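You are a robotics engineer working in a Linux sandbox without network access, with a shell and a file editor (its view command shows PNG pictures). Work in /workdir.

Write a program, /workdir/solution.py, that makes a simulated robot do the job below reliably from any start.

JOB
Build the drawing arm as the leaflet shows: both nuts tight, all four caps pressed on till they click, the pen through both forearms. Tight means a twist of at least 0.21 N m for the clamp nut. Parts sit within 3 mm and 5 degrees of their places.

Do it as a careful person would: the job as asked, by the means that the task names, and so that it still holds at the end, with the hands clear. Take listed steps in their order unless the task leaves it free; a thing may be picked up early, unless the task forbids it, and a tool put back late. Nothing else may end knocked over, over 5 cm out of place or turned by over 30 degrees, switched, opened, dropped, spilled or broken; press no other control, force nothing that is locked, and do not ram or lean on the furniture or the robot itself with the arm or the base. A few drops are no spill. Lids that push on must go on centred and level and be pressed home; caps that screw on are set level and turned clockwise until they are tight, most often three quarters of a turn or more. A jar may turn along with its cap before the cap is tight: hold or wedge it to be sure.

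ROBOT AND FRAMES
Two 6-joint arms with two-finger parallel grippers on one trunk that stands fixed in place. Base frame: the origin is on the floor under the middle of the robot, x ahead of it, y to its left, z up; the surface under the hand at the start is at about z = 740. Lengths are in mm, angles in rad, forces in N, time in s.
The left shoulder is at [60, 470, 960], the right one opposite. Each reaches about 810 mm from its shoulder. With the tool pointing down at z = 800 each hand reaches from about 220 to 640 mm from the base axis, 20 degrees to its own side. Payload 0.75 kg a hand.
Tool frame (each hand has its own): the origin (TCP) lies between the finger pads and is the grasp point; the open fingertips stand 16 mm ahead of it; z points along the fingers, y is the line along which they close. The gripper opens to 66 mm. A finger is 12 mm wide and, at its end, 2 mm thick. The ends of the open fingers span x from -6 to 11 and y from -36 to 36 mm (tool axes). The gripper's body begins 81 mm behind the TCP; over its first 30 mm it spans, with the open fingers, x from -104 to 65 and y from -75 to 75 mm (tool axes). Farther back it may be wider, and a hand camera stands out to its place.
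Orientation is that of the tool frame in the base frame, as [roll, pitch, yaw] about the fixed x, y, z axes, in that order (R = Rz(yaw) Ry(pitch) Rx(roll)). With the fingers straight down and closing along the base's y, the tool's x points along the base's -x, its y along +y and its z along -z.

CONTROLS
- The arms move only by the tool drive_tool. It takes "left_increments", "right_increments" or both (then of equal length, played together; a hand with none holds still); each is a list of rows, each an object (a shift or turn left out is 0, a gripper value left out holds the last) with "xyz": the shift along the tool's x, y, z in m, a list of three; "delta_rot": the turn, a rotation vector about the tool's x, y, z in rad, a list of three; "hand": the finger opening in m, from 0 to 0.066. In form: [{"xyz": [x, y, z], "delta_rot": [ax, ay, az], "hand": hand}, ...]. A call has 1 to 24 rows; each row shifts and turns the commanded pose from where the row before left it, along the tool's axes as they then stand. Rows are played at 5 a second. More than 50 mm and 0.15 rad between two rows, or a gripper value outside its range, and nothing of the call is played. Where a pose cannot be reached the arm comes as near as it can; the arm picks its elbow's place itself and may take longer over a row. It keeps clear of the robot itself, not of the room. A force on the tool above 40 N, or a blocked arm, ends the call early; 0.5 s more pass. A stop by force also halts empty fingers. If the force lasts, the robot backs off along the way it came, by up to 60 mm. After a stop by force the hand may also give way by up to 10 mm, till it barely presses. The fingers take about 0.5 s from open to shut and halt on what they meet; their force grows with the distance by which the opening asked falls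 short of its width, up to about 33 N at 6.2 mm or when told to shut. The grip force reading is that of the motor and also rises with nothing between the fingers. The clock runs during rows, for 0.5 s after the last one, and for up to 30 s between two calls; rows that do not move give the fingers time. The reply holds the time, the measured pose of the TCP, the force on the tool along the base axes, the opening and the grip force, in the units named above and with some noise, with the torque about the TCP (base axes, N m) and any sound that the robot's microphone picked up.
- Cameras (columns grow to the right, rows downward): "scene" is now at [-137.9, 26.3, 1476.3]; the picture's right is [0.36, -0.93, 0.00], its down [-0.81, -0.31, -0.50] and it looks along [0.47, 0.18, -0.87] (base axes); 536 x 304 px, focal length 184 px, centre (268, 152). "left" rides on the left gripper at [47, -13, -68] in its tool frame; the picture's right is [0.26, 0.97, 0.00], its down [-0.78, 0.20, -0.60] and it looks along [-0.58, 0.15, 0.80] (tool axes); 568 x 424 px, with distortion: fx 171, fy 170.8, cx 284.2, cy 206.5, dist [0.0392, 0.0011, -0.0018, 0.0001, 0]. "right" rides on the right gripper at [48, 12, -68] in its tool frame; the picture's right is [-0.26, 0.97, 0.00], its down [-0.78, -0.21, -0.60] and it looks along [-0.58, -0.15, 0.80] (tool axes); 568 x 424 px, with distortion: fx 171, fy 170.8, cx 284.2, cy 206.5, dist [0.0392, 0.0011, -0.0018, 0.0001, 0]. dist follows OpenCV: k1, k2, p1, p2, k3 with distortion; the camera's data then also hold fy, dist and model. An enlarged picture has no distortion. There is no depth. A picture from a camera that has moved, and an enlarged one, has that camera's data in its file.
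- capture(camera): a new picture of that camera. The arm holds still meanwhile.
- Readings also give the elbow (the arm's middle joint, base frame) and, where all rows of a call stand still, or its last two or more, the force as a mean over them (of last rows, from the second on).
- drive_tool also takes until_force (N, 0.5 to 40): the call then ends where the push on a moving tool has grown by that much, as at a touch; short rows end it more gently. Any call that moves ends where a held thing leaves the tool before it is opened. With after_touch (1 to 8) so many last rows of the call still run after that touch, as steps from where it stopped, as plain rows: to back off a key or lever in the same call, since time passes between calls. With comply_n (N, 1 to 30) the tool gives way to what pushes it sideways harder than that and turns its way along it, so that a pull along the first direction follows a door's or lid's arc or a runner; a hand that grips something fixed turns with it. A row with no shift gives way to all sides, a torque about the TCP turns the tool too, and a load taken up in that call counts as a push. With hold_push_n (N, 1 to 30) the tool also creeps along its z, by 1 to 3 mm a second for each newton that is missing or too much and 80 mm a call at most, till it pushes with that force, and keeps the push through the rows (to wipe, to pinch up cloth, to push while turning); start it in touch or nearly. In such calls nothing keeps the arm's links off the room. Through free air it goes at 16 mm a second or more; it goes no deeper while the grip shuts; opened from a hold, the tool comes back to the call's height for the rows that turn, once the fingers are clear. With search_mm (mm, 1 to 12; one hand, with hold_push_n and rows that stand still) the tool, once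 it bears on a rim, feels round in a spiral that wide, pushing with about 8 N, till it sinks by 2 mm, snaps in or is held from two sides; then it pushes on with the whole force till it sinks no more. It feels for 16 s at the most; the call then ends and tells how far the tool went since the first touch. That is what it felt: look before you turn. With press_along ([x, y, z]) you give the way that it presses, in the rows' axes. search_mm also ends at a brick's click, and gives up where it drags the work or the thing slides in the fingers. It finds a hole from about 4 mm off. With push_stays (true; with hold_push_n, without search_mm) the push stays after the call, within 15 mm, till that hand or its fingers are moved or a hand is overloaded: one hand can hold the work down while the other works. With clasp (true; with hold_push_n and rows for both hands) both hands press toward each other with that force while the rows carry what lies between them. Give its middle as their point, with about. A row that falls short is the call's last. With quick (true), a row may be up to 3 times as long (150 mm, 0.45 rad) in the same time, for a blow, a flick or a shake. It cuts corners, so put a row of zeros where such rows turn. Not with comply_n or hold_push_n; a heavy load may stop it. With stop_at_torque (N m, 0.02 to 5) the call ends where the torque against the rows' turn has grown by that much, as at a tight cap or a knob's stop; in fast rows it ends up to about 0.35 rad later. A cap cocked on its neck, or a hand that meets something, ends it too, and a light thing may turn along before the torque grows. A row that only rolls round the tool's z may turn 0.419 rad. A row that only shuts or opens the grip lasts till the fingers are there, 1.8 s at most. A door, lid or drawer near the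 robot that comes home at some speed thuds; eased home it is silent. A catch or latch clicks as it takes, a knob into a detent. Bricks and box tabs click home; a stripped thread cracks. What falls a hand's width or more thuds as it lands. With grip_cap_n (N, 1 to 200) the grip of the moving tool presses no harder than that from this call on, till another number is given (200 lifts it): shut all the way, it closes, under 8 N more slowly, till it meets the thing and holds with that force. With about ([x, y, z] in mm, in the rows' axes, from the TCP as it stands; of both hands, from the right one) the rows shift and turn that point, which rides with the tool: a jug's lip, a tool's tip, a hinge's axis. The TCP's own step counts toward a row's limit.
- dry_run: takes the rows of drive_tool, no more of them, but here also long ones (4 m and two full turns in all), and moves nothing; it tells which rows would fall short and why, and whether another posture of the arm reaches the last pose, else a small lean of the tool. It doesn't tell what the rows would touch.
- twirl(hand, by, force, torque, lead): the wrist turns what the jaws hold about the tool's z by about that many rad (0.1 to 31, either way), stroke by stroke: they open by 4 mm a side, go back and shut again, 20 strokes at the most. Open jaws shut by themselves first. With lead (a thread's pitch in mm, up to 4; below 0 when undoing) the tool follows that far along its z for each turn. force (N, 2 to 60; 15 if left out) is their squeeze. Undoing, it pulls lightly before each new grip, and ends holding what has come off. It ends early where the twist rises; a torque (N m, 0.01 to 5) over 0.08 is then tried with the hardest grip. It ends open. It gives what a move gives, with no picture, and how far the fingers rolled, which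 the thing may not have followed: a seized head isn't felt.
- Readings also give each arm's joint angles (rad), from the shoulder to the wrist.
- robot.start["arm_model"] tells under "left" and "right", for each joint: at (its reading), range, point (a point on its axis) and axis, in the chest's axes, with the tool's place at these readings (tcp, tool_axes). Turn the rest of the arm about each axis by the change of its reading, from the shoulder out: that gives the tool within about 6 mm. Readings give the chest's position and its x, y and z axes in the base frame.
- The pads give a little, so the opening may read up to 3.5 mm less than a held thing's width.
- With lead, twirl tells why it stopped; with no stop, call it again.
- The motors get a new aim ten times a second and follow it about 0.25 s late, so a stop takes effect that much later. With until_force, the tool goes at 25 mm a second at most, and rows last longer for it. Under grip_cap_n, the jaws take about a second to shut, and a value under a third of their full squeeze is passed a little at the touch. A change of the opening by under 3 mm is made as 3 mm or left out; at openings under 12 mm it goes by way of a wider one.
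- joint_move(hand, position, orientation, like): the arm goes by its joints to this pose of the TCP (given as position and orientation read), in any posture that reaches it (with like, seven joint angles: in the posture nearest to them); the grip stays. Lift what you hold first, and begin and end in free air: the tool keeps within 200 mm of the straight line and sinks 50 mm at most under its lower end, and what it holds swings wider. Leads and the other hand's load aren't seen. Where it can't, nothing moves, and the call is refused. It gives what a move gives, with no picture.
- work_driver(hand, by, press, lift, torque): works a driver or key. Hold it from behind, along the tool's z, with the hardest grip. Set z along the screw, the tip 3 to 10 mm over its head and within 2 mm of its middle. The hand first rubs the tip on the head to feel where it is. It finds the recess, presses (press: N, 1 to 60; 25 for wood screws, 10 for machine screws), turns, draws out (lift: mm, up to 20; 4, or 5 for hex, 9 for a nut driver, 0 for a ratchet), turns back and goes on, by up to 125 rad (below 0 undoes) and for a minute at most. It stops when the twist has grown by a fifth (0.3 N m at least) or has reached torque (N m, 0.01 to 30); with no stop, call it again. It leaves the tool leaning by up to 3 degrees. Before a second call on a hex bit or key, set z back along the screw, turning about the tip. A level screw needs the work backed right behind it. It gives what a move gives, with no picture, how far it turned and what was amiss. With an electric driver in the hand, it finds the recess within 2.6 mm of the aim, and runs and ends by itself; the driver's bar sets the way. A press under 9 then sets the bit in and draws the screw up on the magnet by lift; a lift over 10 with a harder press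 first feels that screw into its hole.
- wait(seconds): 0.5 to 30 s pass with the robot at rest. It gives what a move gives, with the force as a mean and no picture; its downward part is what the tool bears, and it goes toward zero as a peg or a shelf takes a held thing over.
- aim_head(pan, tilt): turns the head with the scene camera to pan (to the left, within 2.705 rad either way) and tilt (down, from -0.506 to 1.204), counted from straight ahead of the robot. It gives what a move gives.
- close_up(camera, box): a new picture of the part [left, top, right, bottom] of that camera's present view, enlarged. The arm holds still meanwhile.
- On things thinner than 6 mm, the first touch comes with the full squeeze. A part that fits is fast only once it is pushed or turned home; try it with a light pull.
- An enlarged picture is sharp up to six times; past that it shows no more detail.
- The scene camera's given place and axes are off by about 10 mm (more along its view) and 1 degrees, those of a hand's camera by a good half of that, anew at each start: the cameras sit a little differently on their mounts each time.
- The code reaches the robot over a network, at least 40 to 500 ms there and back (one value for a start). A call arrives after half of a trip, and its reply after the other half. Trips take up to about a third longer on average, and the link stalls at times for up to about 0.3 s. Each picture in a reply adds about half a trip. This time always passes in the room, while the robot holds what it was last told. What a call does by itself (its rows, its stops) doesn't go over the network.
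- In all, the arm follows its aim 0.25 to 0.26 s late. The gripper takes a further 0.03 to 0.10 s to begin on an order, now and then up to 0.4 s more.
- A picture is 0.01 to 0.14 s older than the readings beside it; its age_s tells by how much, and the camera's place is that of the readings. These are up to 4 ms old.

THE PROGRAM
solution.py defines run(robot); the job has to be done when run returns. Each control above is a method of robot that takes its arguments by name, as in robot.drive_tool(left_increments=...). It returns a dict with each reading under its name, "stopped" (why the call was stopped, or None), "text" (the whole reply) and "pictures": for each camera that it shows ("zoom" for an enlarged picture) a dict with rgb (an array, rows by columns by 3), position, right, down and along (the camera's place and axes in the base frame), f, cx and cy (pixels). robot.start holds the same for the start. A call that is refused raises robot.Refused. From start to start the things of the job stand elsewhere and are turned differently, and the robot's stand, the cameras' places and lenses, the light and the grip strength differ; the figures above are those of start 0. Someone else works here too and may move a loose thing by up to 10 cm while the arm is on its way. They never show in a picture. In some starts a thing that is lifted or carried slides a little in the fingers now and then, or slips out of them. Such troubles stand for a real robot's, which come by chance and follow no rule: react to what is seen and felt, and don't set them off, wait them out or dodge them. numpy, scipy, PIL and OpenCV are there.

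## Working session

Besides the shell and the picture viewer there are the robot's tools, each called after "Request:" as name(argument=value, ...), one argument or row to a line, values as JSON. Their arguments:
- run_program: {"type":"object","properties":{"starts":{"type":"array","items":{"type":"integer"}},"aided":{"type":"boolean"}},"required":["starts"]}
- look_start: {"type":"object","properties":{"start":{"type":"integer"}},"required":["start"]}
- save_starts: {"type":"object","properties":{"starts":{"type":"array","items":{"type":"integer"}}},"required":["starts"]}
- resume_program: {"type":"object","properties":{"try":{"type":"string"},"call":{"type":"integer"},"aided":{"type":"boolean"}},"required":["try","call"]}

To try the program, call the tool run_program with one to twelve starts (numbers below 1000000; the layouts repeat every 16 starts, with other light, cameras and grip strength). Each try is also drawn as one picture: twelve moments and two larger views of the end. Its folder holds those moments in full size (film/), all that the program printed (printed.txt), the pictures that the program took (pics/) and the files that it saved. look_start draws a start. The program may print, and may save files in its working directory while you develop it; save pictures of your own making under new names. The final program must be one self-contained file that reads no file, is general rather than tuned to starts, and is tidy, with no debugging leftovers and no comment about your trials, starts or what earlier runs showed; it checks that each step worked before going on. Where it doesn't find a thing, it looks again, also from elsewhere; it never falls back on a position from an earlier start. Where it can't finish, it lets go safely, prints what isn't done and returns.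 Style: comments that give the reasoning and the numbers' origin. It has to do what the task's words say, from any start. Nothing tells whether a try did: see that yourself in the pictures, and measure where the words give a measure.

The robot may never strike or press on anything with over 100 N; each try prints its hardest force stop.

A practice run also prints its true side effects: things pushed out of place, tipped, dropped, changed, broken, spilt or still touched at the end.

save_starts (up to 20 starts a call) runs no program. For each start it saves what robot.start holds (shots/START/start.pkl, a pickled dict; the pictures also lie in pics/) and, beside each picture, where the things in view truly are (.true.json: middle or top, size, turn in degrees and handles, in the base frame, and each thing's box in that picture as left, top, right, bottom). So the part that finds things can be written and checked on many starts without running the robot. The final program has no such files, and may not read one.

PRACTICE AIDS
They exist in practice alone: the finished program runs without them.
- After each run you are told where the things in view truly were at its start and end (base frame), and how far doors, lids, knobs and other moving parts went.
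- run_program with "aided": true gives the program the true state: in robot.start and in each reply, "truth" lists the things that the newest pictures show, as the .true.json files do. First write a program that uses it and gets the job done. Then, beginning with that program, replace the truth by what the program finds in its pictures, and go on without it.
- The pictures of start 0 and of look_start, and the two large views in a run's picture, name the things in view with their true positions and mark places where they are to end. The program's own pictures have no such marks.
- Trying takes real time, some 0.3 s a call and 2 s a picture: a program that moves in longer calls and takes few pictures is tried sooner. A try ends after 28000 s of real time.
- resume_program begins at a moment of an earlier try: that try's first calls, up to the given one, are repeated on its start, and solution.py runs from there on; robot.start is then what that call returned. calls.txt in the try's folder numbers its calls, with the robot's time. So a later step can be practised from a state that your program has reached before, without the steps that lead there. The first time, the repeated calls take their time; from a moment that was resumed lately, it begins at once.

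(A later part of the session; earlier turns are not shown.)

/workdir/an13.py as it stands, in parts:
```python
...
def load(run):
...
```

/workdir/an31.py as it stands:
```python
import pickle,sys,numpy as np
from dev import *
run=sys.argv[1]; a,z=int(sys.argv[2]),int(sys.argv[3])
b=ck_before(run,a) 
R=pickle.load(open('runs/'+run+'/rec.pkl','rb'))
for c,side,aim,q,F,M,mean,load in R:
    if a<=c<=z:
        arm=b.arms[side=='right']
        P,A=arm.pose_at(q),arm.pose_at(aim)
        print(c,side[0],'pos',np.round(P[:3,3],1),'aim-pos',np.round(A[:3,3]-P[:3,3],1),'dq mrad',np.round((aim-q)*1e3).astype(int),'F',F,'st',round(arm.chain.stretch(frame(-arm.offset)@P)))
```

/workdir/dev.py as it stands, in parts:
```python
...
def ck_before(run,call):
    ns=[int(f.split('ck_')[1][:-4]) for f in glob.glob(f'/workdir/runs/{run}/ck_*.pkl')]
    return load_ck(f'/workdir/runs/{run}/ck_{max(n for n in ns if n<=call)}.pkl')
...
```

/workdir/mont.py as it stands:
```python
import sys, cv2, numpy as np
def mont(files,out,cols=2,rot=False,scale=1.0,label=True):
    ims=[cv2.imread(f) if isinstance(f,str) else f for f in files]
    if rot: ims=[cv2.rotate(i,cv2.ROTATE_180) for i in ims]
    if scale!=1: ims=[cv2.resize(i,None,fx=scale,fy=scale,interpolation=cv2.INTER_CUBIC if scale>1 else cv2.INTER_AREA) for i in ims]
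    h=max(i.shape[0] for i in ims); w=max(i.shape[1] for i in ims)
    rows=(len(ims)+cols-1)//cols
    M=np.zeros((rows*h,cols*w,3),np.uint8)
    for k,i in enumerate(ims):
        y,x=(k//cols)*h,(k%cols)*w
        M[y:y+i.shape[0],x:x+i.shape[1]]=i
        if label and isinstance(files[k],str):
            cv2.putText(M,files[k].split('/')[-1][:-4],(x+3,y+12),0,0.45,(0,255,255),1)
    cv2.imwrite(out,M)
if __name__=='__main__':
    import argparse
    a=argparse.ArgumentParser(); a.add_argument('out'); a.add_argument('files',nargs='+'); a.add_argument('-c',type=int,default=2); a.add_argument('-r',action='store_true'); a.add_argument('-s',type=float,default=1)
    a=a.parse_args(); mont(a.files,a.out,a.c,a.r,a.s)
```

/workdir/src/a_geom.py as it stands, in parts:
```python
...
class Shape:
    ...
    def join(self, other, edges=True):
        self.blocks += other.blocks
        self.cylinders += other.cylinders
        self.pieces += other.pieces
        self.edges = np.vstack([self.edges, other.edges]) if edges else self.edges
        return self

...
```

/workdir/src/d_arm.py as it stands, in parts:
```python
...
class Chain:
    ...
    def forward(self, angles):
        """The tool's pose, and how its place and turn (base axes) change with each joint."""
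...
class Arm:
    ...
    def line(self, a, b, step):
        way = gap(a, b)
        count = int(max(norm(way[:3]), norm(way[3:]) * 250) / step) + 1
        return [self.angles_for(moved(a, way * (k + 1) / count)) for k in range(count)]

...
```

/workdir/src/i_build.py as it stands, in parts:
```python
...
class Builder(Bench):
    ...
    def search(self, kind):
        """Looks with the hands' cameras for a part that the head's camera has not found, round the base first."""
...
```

View /tmp/m.png

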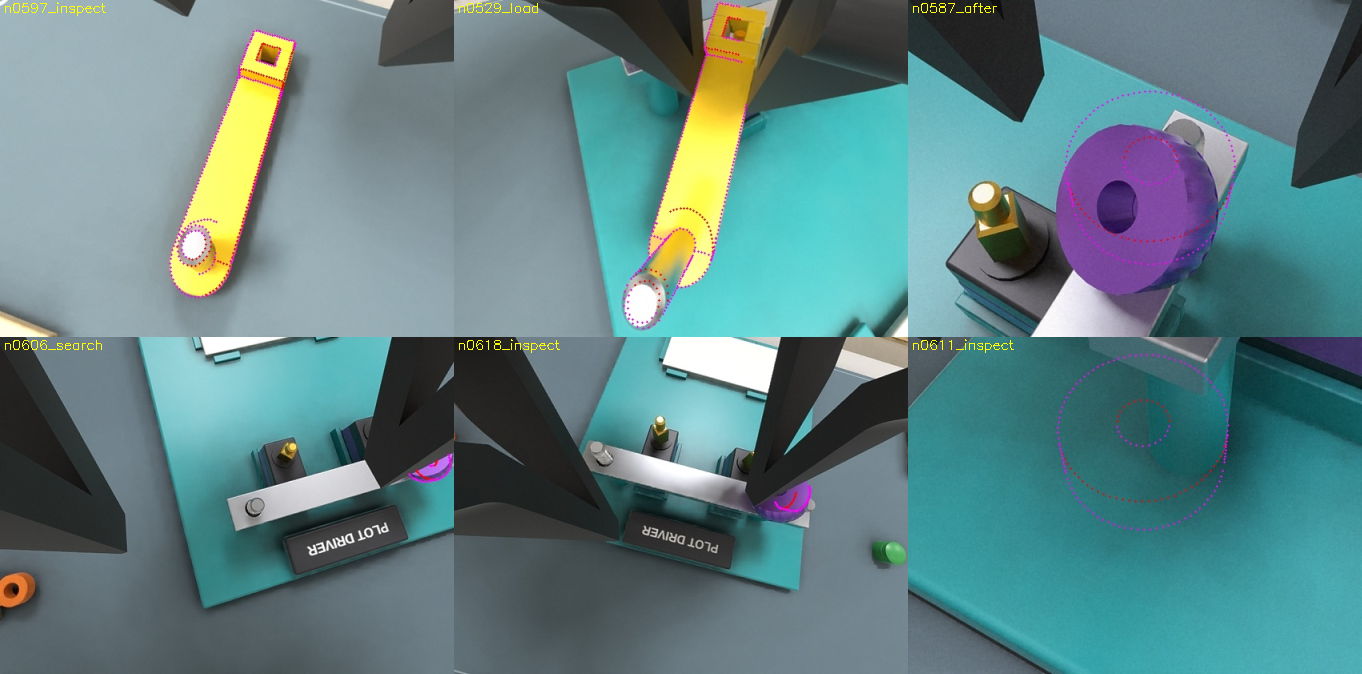

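```bash
cd /workdir && python3 an31.py 025_start0 541 560 | cut -c1-150; python3 an31.py 025_start2 570 584 | cut -c1-150; sed -n '546,553p' runs/025_start0/calls.txt
```

```text
541 l pos [412.1  18.9 821.2] aim-pos [-0.6 -0.3  0.3] dq mrad [ 4  1 -3 -9  5  4] F [5.3, -6.5, 12.1] st 536
543 l pos [409.   21.4 841.7] aim-pos [ 3.6 -7.4 30.6] dq mrad [  4 -48  -9  -3  -2   5] F [-1.3, 1.1, -3.7] st 541
544 l pos [388.   38.1 903. ] aim-pos [ -3.6   4.2 -50.7] dq mrad [   2  154 -122   -7   56   -4] F [-22.0, 27.6, 8.1] st 605
547 l pos [369.4  62.7 985.5] aim-pos [  2.3  -5.9 -33.3] dq mrad [  4  29  59  -3 -79  -6] F [12.0, -15.4, 3.5] st 591
549 l pos [504.  262.1 914. ] aim-pos [  2.7  -3.6 -48.3] dq mrad [ 20  98   0 -36 -62  13] F [-5.2, 2.0, 0.0] st 484
550 l pos [503.7 260.7 908.9] aim-pos [  2.3  -2.  -51.1] dq mrad [ 17 101   6 -35 -70  12] F [1.3, 0.4, 3.3] st 482
551 l pos [502.4 260.9 901.4] aim-pos [  2.7  -1.9 -51.6] dq mrad [ 16 106  -1 -33 -67   9] F [1.8, 0.0, 2.6] st 479
552 l pos [502.3 260.4 893.1] aim-pos [  2.1  -1.1 -51.2] dq mrad [ 15 106  -3 -34 -64  12] F [1.7, -0.8, 2.7] st 476
553 l pos [502.2 260.3 884.9] aim-pos [  1.4  -0.7 -50.9] dq mrad [ 15 104   1 -34 -69  10] F [1.0, -1.0, 3.3] st 475
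554 l pos [501.  260.8 876.7] aim-pos [  1.8  -0.9 -50.8] dq mrad [ 16 108  -6 -36 -66  13] F [-1.2, -0.1, 2.5] st 472
555 l pos [500.2 260.7 869.1] aim-pos [  1.9  -0.6 -51.1] dq mrad [ 15 111 -11 -36 -64  16] F [0.5, 0.2, 2.9] st 469
556 l pos [499.4 260.8 862.8] aim-pos [  1.9  -0.4 -52.8] dq mrad [ 15 117 -16 -37 -63  16] F [2.5, -0.4, 2.8] st 467
557 l pos [499.4 261.2 862.1] aim-pos [  1.9  -0.8 -52. ] dq mrad [ 15 116 -16 -35 -62  15] F [-0.2, 1.5, 2.5] st 467
558 l pos [495.8 264.8 950.7] aim-pos [  6.7  -4.4 -29.3] dq mrad [ 20  49  21 -34 -83   4] F [-0.5, 0.3, -5.2] st 481
559 l pos [ 270.8  509.5 1064. ] aim-pos [  6.8  -8.8 -29.5] dq mrad [ 108   19   83  -66 -106   95] F [6.1, 0.0, 2.7] st 368
571 l pos [478.9  82.6 849.2] aim-pos [6.7 8.9 9.4] dq mrad [-26 -23  13  19   1 -23] F [-9.7, 7.8, -0.1] st 563
574 l pos [467.6  48.  851.6] aim-pos [ 5.5  8.4 10.1] dq mrad [-19 -39  42   6 -16 -18] F [-11.4, 11.7, -1.8] st 590
575 l pos [479.4  59.1 840. ] aim-pos [ 6.5 10.1 10.1] dq mrad [-24 -43  50  10 -22 -22] F [-8.9, 7.9, 0.8] st 588
576 l pos [470.5  50.9 838.6] aim-pos [15.2 17.2 11.5] dq mrad [-38 -41  42  -2 -20 -26] F [-12.4, 5.8, -1.0] st 588
577 l pos [481.   59.2 839.6] aim-pos [ 7.  11.1 10.5] dq mrad [-24 -44  51   5 -22 -24] F [6.0, -6.8, 6.7] st 588
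578 l pos [481.3  58.9 840. ] aim-pos [ 5.9 10.4 10.1] dq mrad [-22 -43  50   8 -19 -24] F [-1.4, 1.3, 2.0] st 588
579 l pos [479.9  58.8 839.6] aim-pos [ 6.5  9.9 10.4] dq mrad [-24 -45  54  13 -26 -24] F [-0.6, -0.1, 1.6] st 589
580 l pos [479.6  57.2 840.8] aim-pos [ 6.6 10.8  9.3] dq mrad [-25 -45  57  11 -27 -26] F [-2.5, 2.2, 1.9] st 589
581 l pos [479.5  56.4 839.1] aim-pos [ 6.9 11.4 11. ] dq mrad [-24 -45  52   7 -19 -26] F [8.9, -9.7, 7.9] st 588
582 l pos [479.   56.9 839.1] aim-pos [ 7.3 11.2 11. ] dq mrad [-25 -44  48   7 -18 -28] F [4.7, -5.0, 4.1] st 588
583 l pos [471.2  50.3 835. ] aim-pos [14.7 18.4  9.9] dq mrad [-39 -44  53  -3 -24 -24] F [-5.4, -2.0, 4.1] st 587
584 l pos [472.6  49.1 833.4] aim-pos [13.3 19.6  4.5] dq mrad [-39 -36  55  -2 -23 -27] F [3.0, -10.3, 8.9] st 587
546 1266.5 s close_up
547 1270.8 s drive_tool
548 1277.2 s drive_tool
549 1280.5 s drive_tool
550 1282.6 s drive_tool
551 1284.6 s drive_tool
552 1286.5 s drive_tool
553 1288.5 s drive_tool
```

```bash
cd /workdir && cat > an33.py <<'E'
import pickle,sys,numpy as np
import cv2
rows=[]
for run in sys.argv[1:]:
    R=pickle.load(open(f'runs/{run}/rec.pkl','rb'))
    for side in('left','right'):
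        im=np.full((130,1300,3),255,np.uint8); cv2.line(im,(0,65),(1300,65),(200,200,200))
        for g in(-20,20): cv2.line(im,(0,65+int(g*1.5)),(1300,65+int(g*1.5)),(235,235,235))
        for c,s,aim,q,*_ in R:
            if s==side:
                d=(aim-q)*1e3
                for j,col in((0,(255,0,0)),(3,(0,160,0)),(5,(0,0,255)),(4,(0,0,0))): cv2.circle(im,(c,int(np.clip(65-1.5*d[j],0,129))),1,col,-1)
        cv2.putText(im,run+side,(1130,14),0,0.45,(0,0,0)); im[-1]=0; rows.append(im)
cv2.imwrite('/tmp/m.png',np.vstack(rows))
E
python3 an33.py 025_start2 025_start7 025_start12 025_start11
```

```text
(no output)
```

View /tmp/m.png

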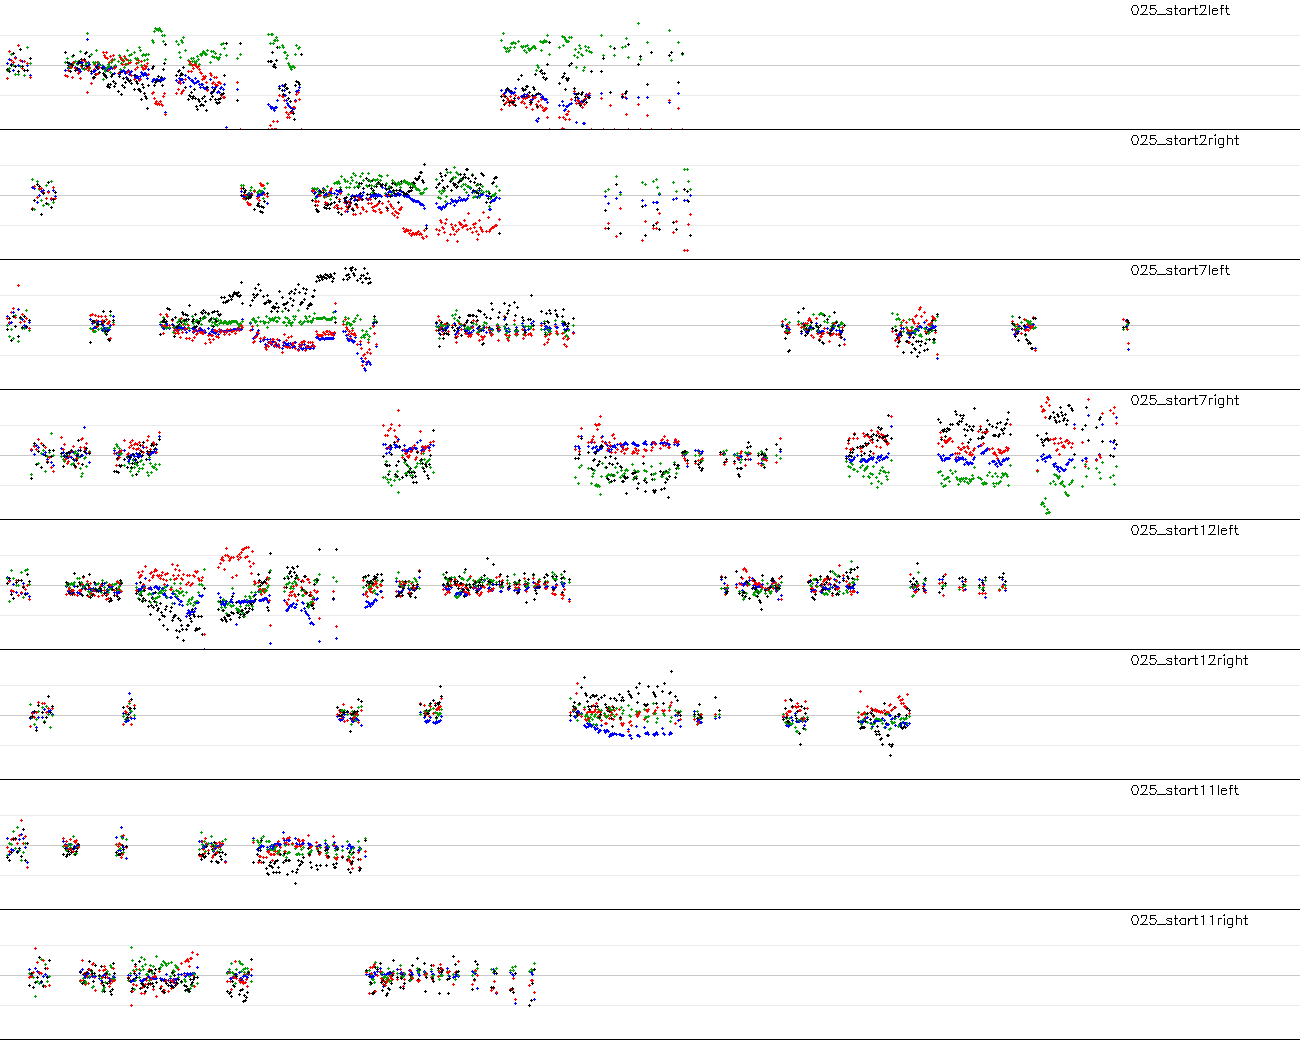

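```bash
cd /workdir && cat > an34.py <<'E'
import pickle,sys,re,numpy as np
from dev import *
for run in sys.argv[1:]:
    b=ck_before(run,100); R={r[0]:r for r in pickle.load(open('runs/'+run+'/rec.pkl','rb'))}
    def push(c):
        _,side,aim,q,F,M,mean,load=R[c]; arm=b.arms[side=='right']; J=arm.chain.forward(q)[1]
        K=1/(J[2]**2/arm.STIFFNESS).sum()
        return (J[:3,1]@F+J[3:,1]@M*1000)/J[2,1],K
    out=''
    for l in open(f'runs/{run}/log.txt'):
        w=l.split(); c=int(w[0])
        if w[1]=='TASK': task=' '.join(w[4:])
        if w[1]=='hover':
            if out and n<9: print(out)
            hs=[push(k)[0] for k in range(c-2,c+1) if k in R]
            out=f'{c} {task[:14]:14} K{push(c)[1]:.1f} hov '+' '.join(f'{h:.1f}' for h in hs)+' |'; n=0
        if w[1] in('peck','sunk','wiggled'):
            z=float(re.search(r'\[(.*?)\]',l)[1].split()[2]); out+=f' {w[1][0]}{z:.0f}:{push(c)[0]:.1f}'; n+=1
    print(out)
E
python3 an34.py 025_start7 025_start12 025_start11 | cut -c1-170
```

```text
105 left servo     K0.5 hov 0.8 1.3 2.0 | p-4:2.0 s1:4.9 s1:4.0
148 right servo    K0.5 hov 0.3 2.8 1.9 | p0:4.9 p0:6.0 p-0:9.7 p-3:2.0 s2:1.3 s0:4.3
368 slate          K0.7 hov 14.3 14.5 13.4 | p-3:16.0 s1:20.4
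395 slate          K0.7 hov -1.3 0.5 | p-4:0.9 s-0:3.4
424 clamp bar      K0.5 hov 3.2 2.7 3.3 | p-7:2.0 s9:1.9 s0:2.0 s-0:9.7
480 left nut       K0.6 hov 2.9 -1.8 2.1 | p-3:1.9 s7:10.1
611 right nut      K0.5 hov 8.0 3.1 2.6 | p-6:4.2 s7:2.3
818 left upper arm K0.7 hov 0.2 3.4 2.9 | p-6:1.6 s7:3.5 s1:7.7 s1:10.8
881 right upper ar K0.7 hov -0.5 -1.1 0.3 | p-4:0.6 s12:2.1 s5:4.1 s0:6.3 s-0:9.5
927 left shaft cap K0.6 hov 6.7 5.6 2.0 | p-3:3.1 s3:2.7
963 right shaft ca K0.7 hov 6.6 1.4 5.8 | p-1:15.5 p-0:8.7 p-1:10.1 p-1:11.0 p-1:15.7 p-7:2.2 s1:9.3
1000 right ring     K0.8 hov 0.7 1.6 2.2 | p-3:3.8 s18:3.7 s12:2.7 s5:3.6 s-0:4.9 s-3:3.0
1025 footed forearm K0.8 hov -1.9 2.8 | p-3:2.1 s18:2.5 s12:3.7 s6:3.6 s-0:4.4 s-1:7.0
1061 left ring      K0.5 hov 7.7 5.3 4.8 | p-5:5.5 s8:8.7 s7:10.3 s7:12.0 w-0:12.1 s-1:11.6
194 left servo     K0.5 hov 3.1 0.2 1.9 | p-5:0.9 s4:1.9 s1:2.4
309 left servo     K0.6 hov 3.2 3.2 2.8 | p-7:2.6 s0:6.2 s0:9.8
353 right servo    K0.5 hov 5.5 0.5 2.6 | p-3:1.5 s3:2.5 s0:4.5
410 slate          K0.7 hov 2.7 -0.5 -1.7 | p-0:16.0 p-0:16.6 p-1:15.8 p-3:17.0 s1:17.9
460 clamp bar      K0.5 hov 5.1 8.9 11.6 | p-0:14.3 p-0:9.4 p-0:11.2 p-0:9.2 p-6:3.9 s8:3.2 s-0:6.2 s-0:12.6
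489 left nut       K0.7 hov -3.4 2.3 2.9 | p-3:3.7 s7:9.0
606 right nut      K0.5 hov -2.5 0.3 -2.1 | p-2:3.8 p-1:3.3 p-1:2.5 p-1:2.9 p-3:1.1 s6:4.5
755 left upper arm K0.7 hov 0.9 3.3 3.7 | p-4:3.6 s14:9.2 s6:2.2 s1:4.7 s1:6.9
797 right upper ar K0.5 hov -0.0 2.9 1.9 | p-5:2.4 s14:9.4 s14:12.2 w3:9.1 s2:10.3 w-1:12.1
822 left shaft cap K0.7 hov 0.0 2.7 1.3 | p-0:4.0 p-2:3.4 s2:6.4
847 right shaft ca K0.5 hov -2.2 2.5 | p-5:6.2 s3:11.8
900 right ring     K0.6 hov -1.0 2.9 2.7 | p-4:3.3 s16:2.4 s8:3.0 s1:2.8 s-3:3.1
161 left servo     K0.4 hov -1.6 -0.2 -0.0 | p-2:1.4 s3:0.6 s-0:3.0
188 right servo    K0.5 hov 2.0 0.1 2.8 | p-0:7.2 p-4:2.7 s-0:1.6 s-0:11.2
214 slate          K0.7 hov 4.6 4.7 2.8 | p-0:8.6 p-0:5.5 p-0:6.0 p-0:9.8 p-3:4.5 s-0:9.0
242 clamp bar      K0.5 hov 1.4 1.5 2.7 | p-4:-0.7 s13:2.0 s4:-0.2 s-0:12.1
285 left nut       K0.6 hov 1.1 2.3 4.1 | p-5:4.8 s7:12.3
386 right nut      K0.5 hov 1.2 2.1 1.6 | p-0:2.6 p-1:8.1 p-2:3.8 p-3:2.7 s6:4.4
```

```bash
cd /workdir && for d in runs/01[4-9]_* runs/02*; do f=$d/log.txt; [ -f $f ] || f=$d/printed.txt; n=$(grep -c -E "^[0-9]* ?grip " $f); s=$(grep -E "left the tool|has slipped|not in the hand|turned in the hand" $f | grep -v wound | sed -E 's/TROUBLE//; s/the (left|right) arm was stopped.*row ([0-9]+).*/out(\2)/; s/fit the//' | cut -c1-50 | head -6| tr '\n' ';'); echo "$(basename $d) picks $n $s"; done; grep -h " load " runs/025*/log.txt | awk '{ gsub(/[\[\]]/,""); n=NF; if ($(n-2)>3||$(n-2)<-3||$(n-4)>2||$(n-4)<-2||$(n-6)>2.2||$(n-6)<-2.2) print}'
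```

```text
014_start12 picks 4 
015_start12 picks 3 
016_start12 picks 0 
017_start12 picks 5 
018_start12 picks 0 
019_start12 picks 1 
020_start11 picks 8 
020_start2 picks 3 134  the servo has turned in the hand;
020_start7 picks 3 
021_start11 picks 20 374  out(4);1056  out(7);1371  the ring has turned in the hand;1457  the ring has turned in the hand;1526  the footed forearm has turned in the hand;
021_start2 picks 18 2434  the clamp bar has turned in the hand;2596  out(6);2721  the nut has slipped;2753  the nut has slipped;2781  the nut has slipped;2809  the nut has slipped;
021_start5 picks 2 
021_start7 picks 20 2561  out(7);2586  the nut has slipped;2627  the nut has slipped;2656  the nut has slipped;2684  the nut has slipped;2713  the nut has slipped;
022_start11 picks 0 
023_start11 picks 0 
024_start11 picks 0 
025_start0 picks 9 166   slate: out(6);
025_start11 picks 9 
025_start12 picks 20 379   slate: out(17);922   footed forearm: out(7);
025_start2 picks 11 539   left nut: the nut has slipped;
025_start4 picks 5 
025_start7 picks 19 
187 load slate 0.94 -0.3 0.1 4.3 0.0 -0.2 0.0 0.94
529 load upper arm 0.67 1.4 0.2 -1.6 0.3 -24.8 -0.2 0.44
542 load upper arm 0.69 0.6 -0.1 -0.7 0.5 -5.0 0.7 0.57
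265 load nut 0.88 -3.3 0.9 0.1 0.1 0.2 -1.4 0.88
883 load ring 0.80 -0.3 0.2 -1.8 0.0 -13.0 0.1 0.57
76 load servo 0.83 0.2 0.8 3.3 0.2 -0.6 -0.9 0.83
209 load servo 0.68 0.0 0.1 -0.3 -0.0 5.7 -0.5 0.54
343 load clamp bar 0.74 -2.3 0.4 -1.7 -0.2 0.4 -0.2 0.74
573 load nut 0.77 -1.2 1.0 1.1 0.1 3.3 -1.2 0.76
258 load servo 0.66 -0.0 0.1 0.3 -0.0 3.1 0.0 0.64
```

```bash
cd /workdir && cat src/b_vision.py
```

```text
# ----------------------------------------------------------------------------------------------
# Pictures, and fitting shapes to the edges in them.
# ----------------------------------------------------------------------------------------------

class View:
    """One enlarged (so undistorted) picture with its camera's pose."""

    def __init__(self, picture, gain=1.0):
        self.rgb, self.gain = picture['rgb'], gain
        self.f, self.centre = picture['f'], np.array([picture['cx'], picture['cy']])
        self.size = np.array(self.rgb.shape[1::-1])
        self.pose = camera_pose(picture)
        self.smooth = cv2.GaussianBlur(self.rgb.astype(np.float32), (0, 0), 0.8)
        self.blockers = []  # (shape, pose, margin) of what rides with the camera
        self.responses = {}

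    def pixels(self, points):
        """Pixel places of points given in the camera's frame."""
        return self.centre + self.f * points[..., :2] / np.maximum(points[..., 2:], 1.0)

    def project(self, points):
        return self.pixels(at(inv(self.pose), points))

    def rays(self, pixel):
        pixel = np.asarray(pixel, float)
        return np.concatenate([(pixel - self.centre) / self.f, np.ones_like(pixel[..., :1])], -1) @ self.pose[:3, :3].T

    def shows(self, pixel, shape, pose):
        """Which pixels look at a shape."""
        eye = self.pose[:3, 3]
        return shape.hides(at(inv(pose), eye + 3000 * self.rays(pixel)), at(inv(pose), eye), 0)

    def on_level(self, pixel, height):
        """Where the rays through these pixels meet a level plane."""
        way = self.rays(pixel)
        return self.pose[:3, 3] + way * (height - self.pose[2, 3]) / way[..., 2:]

    def inside(self, pixel, margin=3):
        return ((pixel > margin) & (pixel < self.size - 1 - margin)).all(-1)

    def sample(self, pixel, image=None):
        pixel = pixel.astype(np.float32)
        return cv2.remap(self.smooth if image is None else image, pixel[..., 0], pixel[..., 1],
                         cv2.INTER_LINEAR, borderMode=cv2.BORDER_REPLICATE)

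    def hsv(self):
        return cv2.cvtColor((self.smooth * self.gain / 255).astype(np.float32), cv2.COLOR_RGB2HSV)

    def painted(self, *paints):
        """Which pixels show one of these paints."""
        if paints not in self.responses:
            hue, saturation, value = np.moveaxis(self.hsv, 2, 0)
            self.responses[paints] = np.any([((hue - h0) % 360 <= h1 - h0) & (saturation >= s0) & (saturation <= s1)
                                             & (value >= v0) & (value <= v1)
                                             for h0, h1, s0, s1, v0, v1 in paints], 0).astype(np.uint8)
        return self.responses[paints]


def camera_pose(picture):
    axes = np.array([picture['right'], picture['down'], picture['along']]).T
    return frame(picture['position'], Rotation.from_matrix(axes).as_matrix())


def edge_samples(view, shape, pose, blockers=()):
    """Visible edge samples: points in the shape's frame, pixels, outward pixel normals, outline flags."""
    to_camera = inv(view.pose) @ pose
    point, tangent, outline = shape.seen_edges(inv(to_camera)[:3, 3])
    seen = at(to_camera, point)
    pixel = view.pixels(seen)
    along = view.pixels(at(to_camera, point + 0.1 * tangent)) - pixel
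    # An edge that points nearly at the camera is too short in the picture to be measured.
    keep = view.inside(pixel) & (seen[:, 2] > 10) & (np.linalg.norm(along, axis=1) > 0.025 * view.f / seen[:, 2])
    for other, other_pose, margin in [*view.blockers, *blockers]:
        index = np.flatnonzero(keep)
        keep[index] = ~other.hides(at(inv(other_pose) @ pose, point[index]),
                                   at(inv(other_pose), view.pose[:3, 3]), margin)
    normal = unit(along[:, ::-1] * [-1, 1])
    return point[keep], pixel[keep], normal[keep], outline[keep]


def edge_candidates(view, pixel, normal, reach):
    """The four clearest colour steps along each normal: their offsets (px) and strengths (0 to 1)."""
    offsets = np.arange(-reach - 2, reach + 3, 1.0)
    line = pixel[:, None] + offsets[:, None] * normal[:, None]
    side = normal[:, None, ::-1] * [1, -1]
    colour = sum(view.sample(line + k * side) for k in (-1.5, 0, 1.5)) / 3
    step = np.linalg.norm(colour[:, 2:] - colour[:, :-2], axis=2)
    # Steps in a dark place are smaller, so they are measured against the brightness there.
    contrast = step / (colour[:, 1:-1].mean(2) + 40)
    a, b, c = step[:, :-2], step[:, 1:-1], step[:, 2:]
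    peak = (b > a) & (b >= c)
    strength = np.where(peak, contrast[:, 1:-1], 0)
    place = offsets[2:-2] + 0.5 * (a - c) / np.minimum(a - 2 * b + c, -1e-6)
    best = np.argsort(-strength, axis=1)[:, :4]
    strength = np.take_along_axis(strength, best, 1)
    return np.take_along_axis(place, best, 1), np.clip((strength - 0.03) / 0.15, 0, 1)


def fit(sights, pose, spread, reaches=(8, 4, 3), prior=None):
    """Refines the pose of a rigid group so that its edges lie on the pictures' edges.

    sights: (view, shape, the shape's pose in the group, blockers) for each shape and picture.
    spread: the doubt of the prior pose along and about the group's axes (mm, rad).
    Returns the pose, the share of the edge samples that found an edge within about a pixel, and
    the information (inverse covariance) of the pose in the group's axes.
    """
    prior = pose if prior is None else prior
    stiffness = np.diag(1 / np.square(np.maximum(spread, 1e-5)))
    share, hessian = 0.0, stiffness
    for reach in reaches:
        matches = []
        for view, shape, offset, blockers in sights:
            point, pixel, normal, _ = edge_samples(view, shape, pose @ offset, blockers)
            if len(point):
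                matches.append((view, at(offset, point), pixel, normal) + edge_candidates(view, pixel, normal, reach))
        if not matches:
            return pose, 0.0, stiffness
        for width in np.geomspace(max(reach / 2, 1.0), max(reach / 5, 0.6), 5):
            hessian, gradient = stiffness.copy(), stiffness @ twist(inv(pose) @ prior)
            hits = []
            for view, point, pixel, normal, place, strength in matches:
                to_camera = inv(view.pose) @ pose
                seen = at(to_camera, point)
                miss = place - ((view.pixels(seen) - pixel) * normal).sum(1, keepdims=True)
                weight = strength * np.exp(-0.5 * (miss / width) ** 2)
                hits.append(((strength > 0.05) & (np.abs(miss) < 1.3)).any(1))
                weight /= weight.sum(1, keepdims=True) + 0.15
                slope = np.c_[normal, -(normal * seen[:, :2]).sum(1) / seen[:, 2]] * view.f / seen[:, 2:]
                slope = slope @ to_camera[:3, :3]
                jacobian = np.c_[slope, np.cross(point, slope)]
                # Neighbouring samples share their errors, so each counts as if good to 2 px only.
                hessian += jacobian.T @ (jacobian * weight.sum(1, keepdims=True)) / (2 * max(width, 1)) ** 2
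                gradient += jacobian.T @ (weight * miss).sum(1) / (2 * max(width, 1)) ** 2
            pose = pose @ untwist(np.linalg.solve(hessian, gradient))
            share = float(np.concatenate(hits).mean())
    return pose, share, hessian


def edge_maps(view, step):
    """For eight directions, how clear an edge of that direction lies at or next to each pixel (0 to 1)."""
    if step not in view.responses:
        small = cv2.resize(view.smooth, None, fx=1 / step, fy=1 / step, interpolation=cv2.INTER_AREA)
        across, down = (cv2.Sobel(small, -1, *order) / 4 for order in ((1, 0), (0, 1)))
        maps = []
        for angle in np.arange(8) * np.pi / 8:
            c, s = math.cos(angle), math.sin(angle)
            response = np.linalg.norm(c * across + s * down, axis=2) - np.linalg.norm(c * down - s * across, axis=2)
            response = cv2.dilate(np.clip(response / (small.mean(2) + 40) / 0.2, 0, 1), np.ones((3, 3)))
            maps.append(np.pad(cv2.GaussianBlur(response, (0, 0), 1.2), 64))
        view.responses[step] = maps
    return view.responses[step]


def slide(view, shape, pose, reach, blockers=(), level=True):
    """Shifts a shape across the picture, by up to reach mm, to where it lies best on edges: (score, pose).

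    It keeps its height, or with level false its distance from the camera.
    """
    _, pixel, normal, _ = edge_samples(view, shape, pose, blockers)
    if len(pixel) < 10:
        return 0.0, pose
    depth = at(inv(view.pose) @ pose, shape.corners.mean(0))[2]
    step = 1 if np.ptp(pixel, axis=0).max() < 60 else 2
    n = int(np.clip(reach * view.f / depth / step, 1, 60))
    maps, every = edge_maps(view, step), len(pixel) // 300 + 1
    sector = np.round(np.arctan2(normal[:, 1], normal[:, 0]) * 8 / np.pi).astype(int) % 8
    corner = np.round((pixel + 0.5) / step - 0.5).astype(int) + 64 - n
    score = np.mean([maps[k][v:v + 2 * n + 1, u:u + 2 * n + 1] for k, (u, v) in zip(sector[::every], corner[::every])], 0)
    v, u = np.unravel_index(score.argmax(), score.shape)
    move = view.pose[:3, :2] @ [u - n, v - n] * step * depth / view.f
    sight = unit(at(pose, shape.corners.mean(0)) + move - view.pose[:3, 3])
    if level and sight[2] < -0.2:
        move -= sight * move[2] / sight[2]
    return float(score.max()), frame(move) @ pose


def stitch(pictures):
    """One picture from enlarged ones that a camera took without moving."""
    f = min(picture['f'] for picture in pictures)
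    spans = np.array([(np.array([[0, 0], p['rgb'].shape[1::-1]]) - [p['cx'], p['cy']]) * f / p['f'] for p in pictures])
    centre, size = -spans[:, 0].min(0), (spans[:, 1].max(0) - spans[:, 0].min(0)).astype(int)
    rgb = np.zeros((size[1], size[0], 3), np.uint8)
    for p in pictures:
        scale = f / p['f']
        warp = np.c_[scale * np.eye(2), centre - scale * np.array([p['cx'], p['cy']])]
        cv2.warpAffine(p['rgb'], warp, tuple(size), rgb, borderMode=cv2.BORDER_TRANSPARENT)
    return {**pictures[0], 'rgb': rgb, 'f': f, 'cx': centre[0], 'cy': centre[1]}
```

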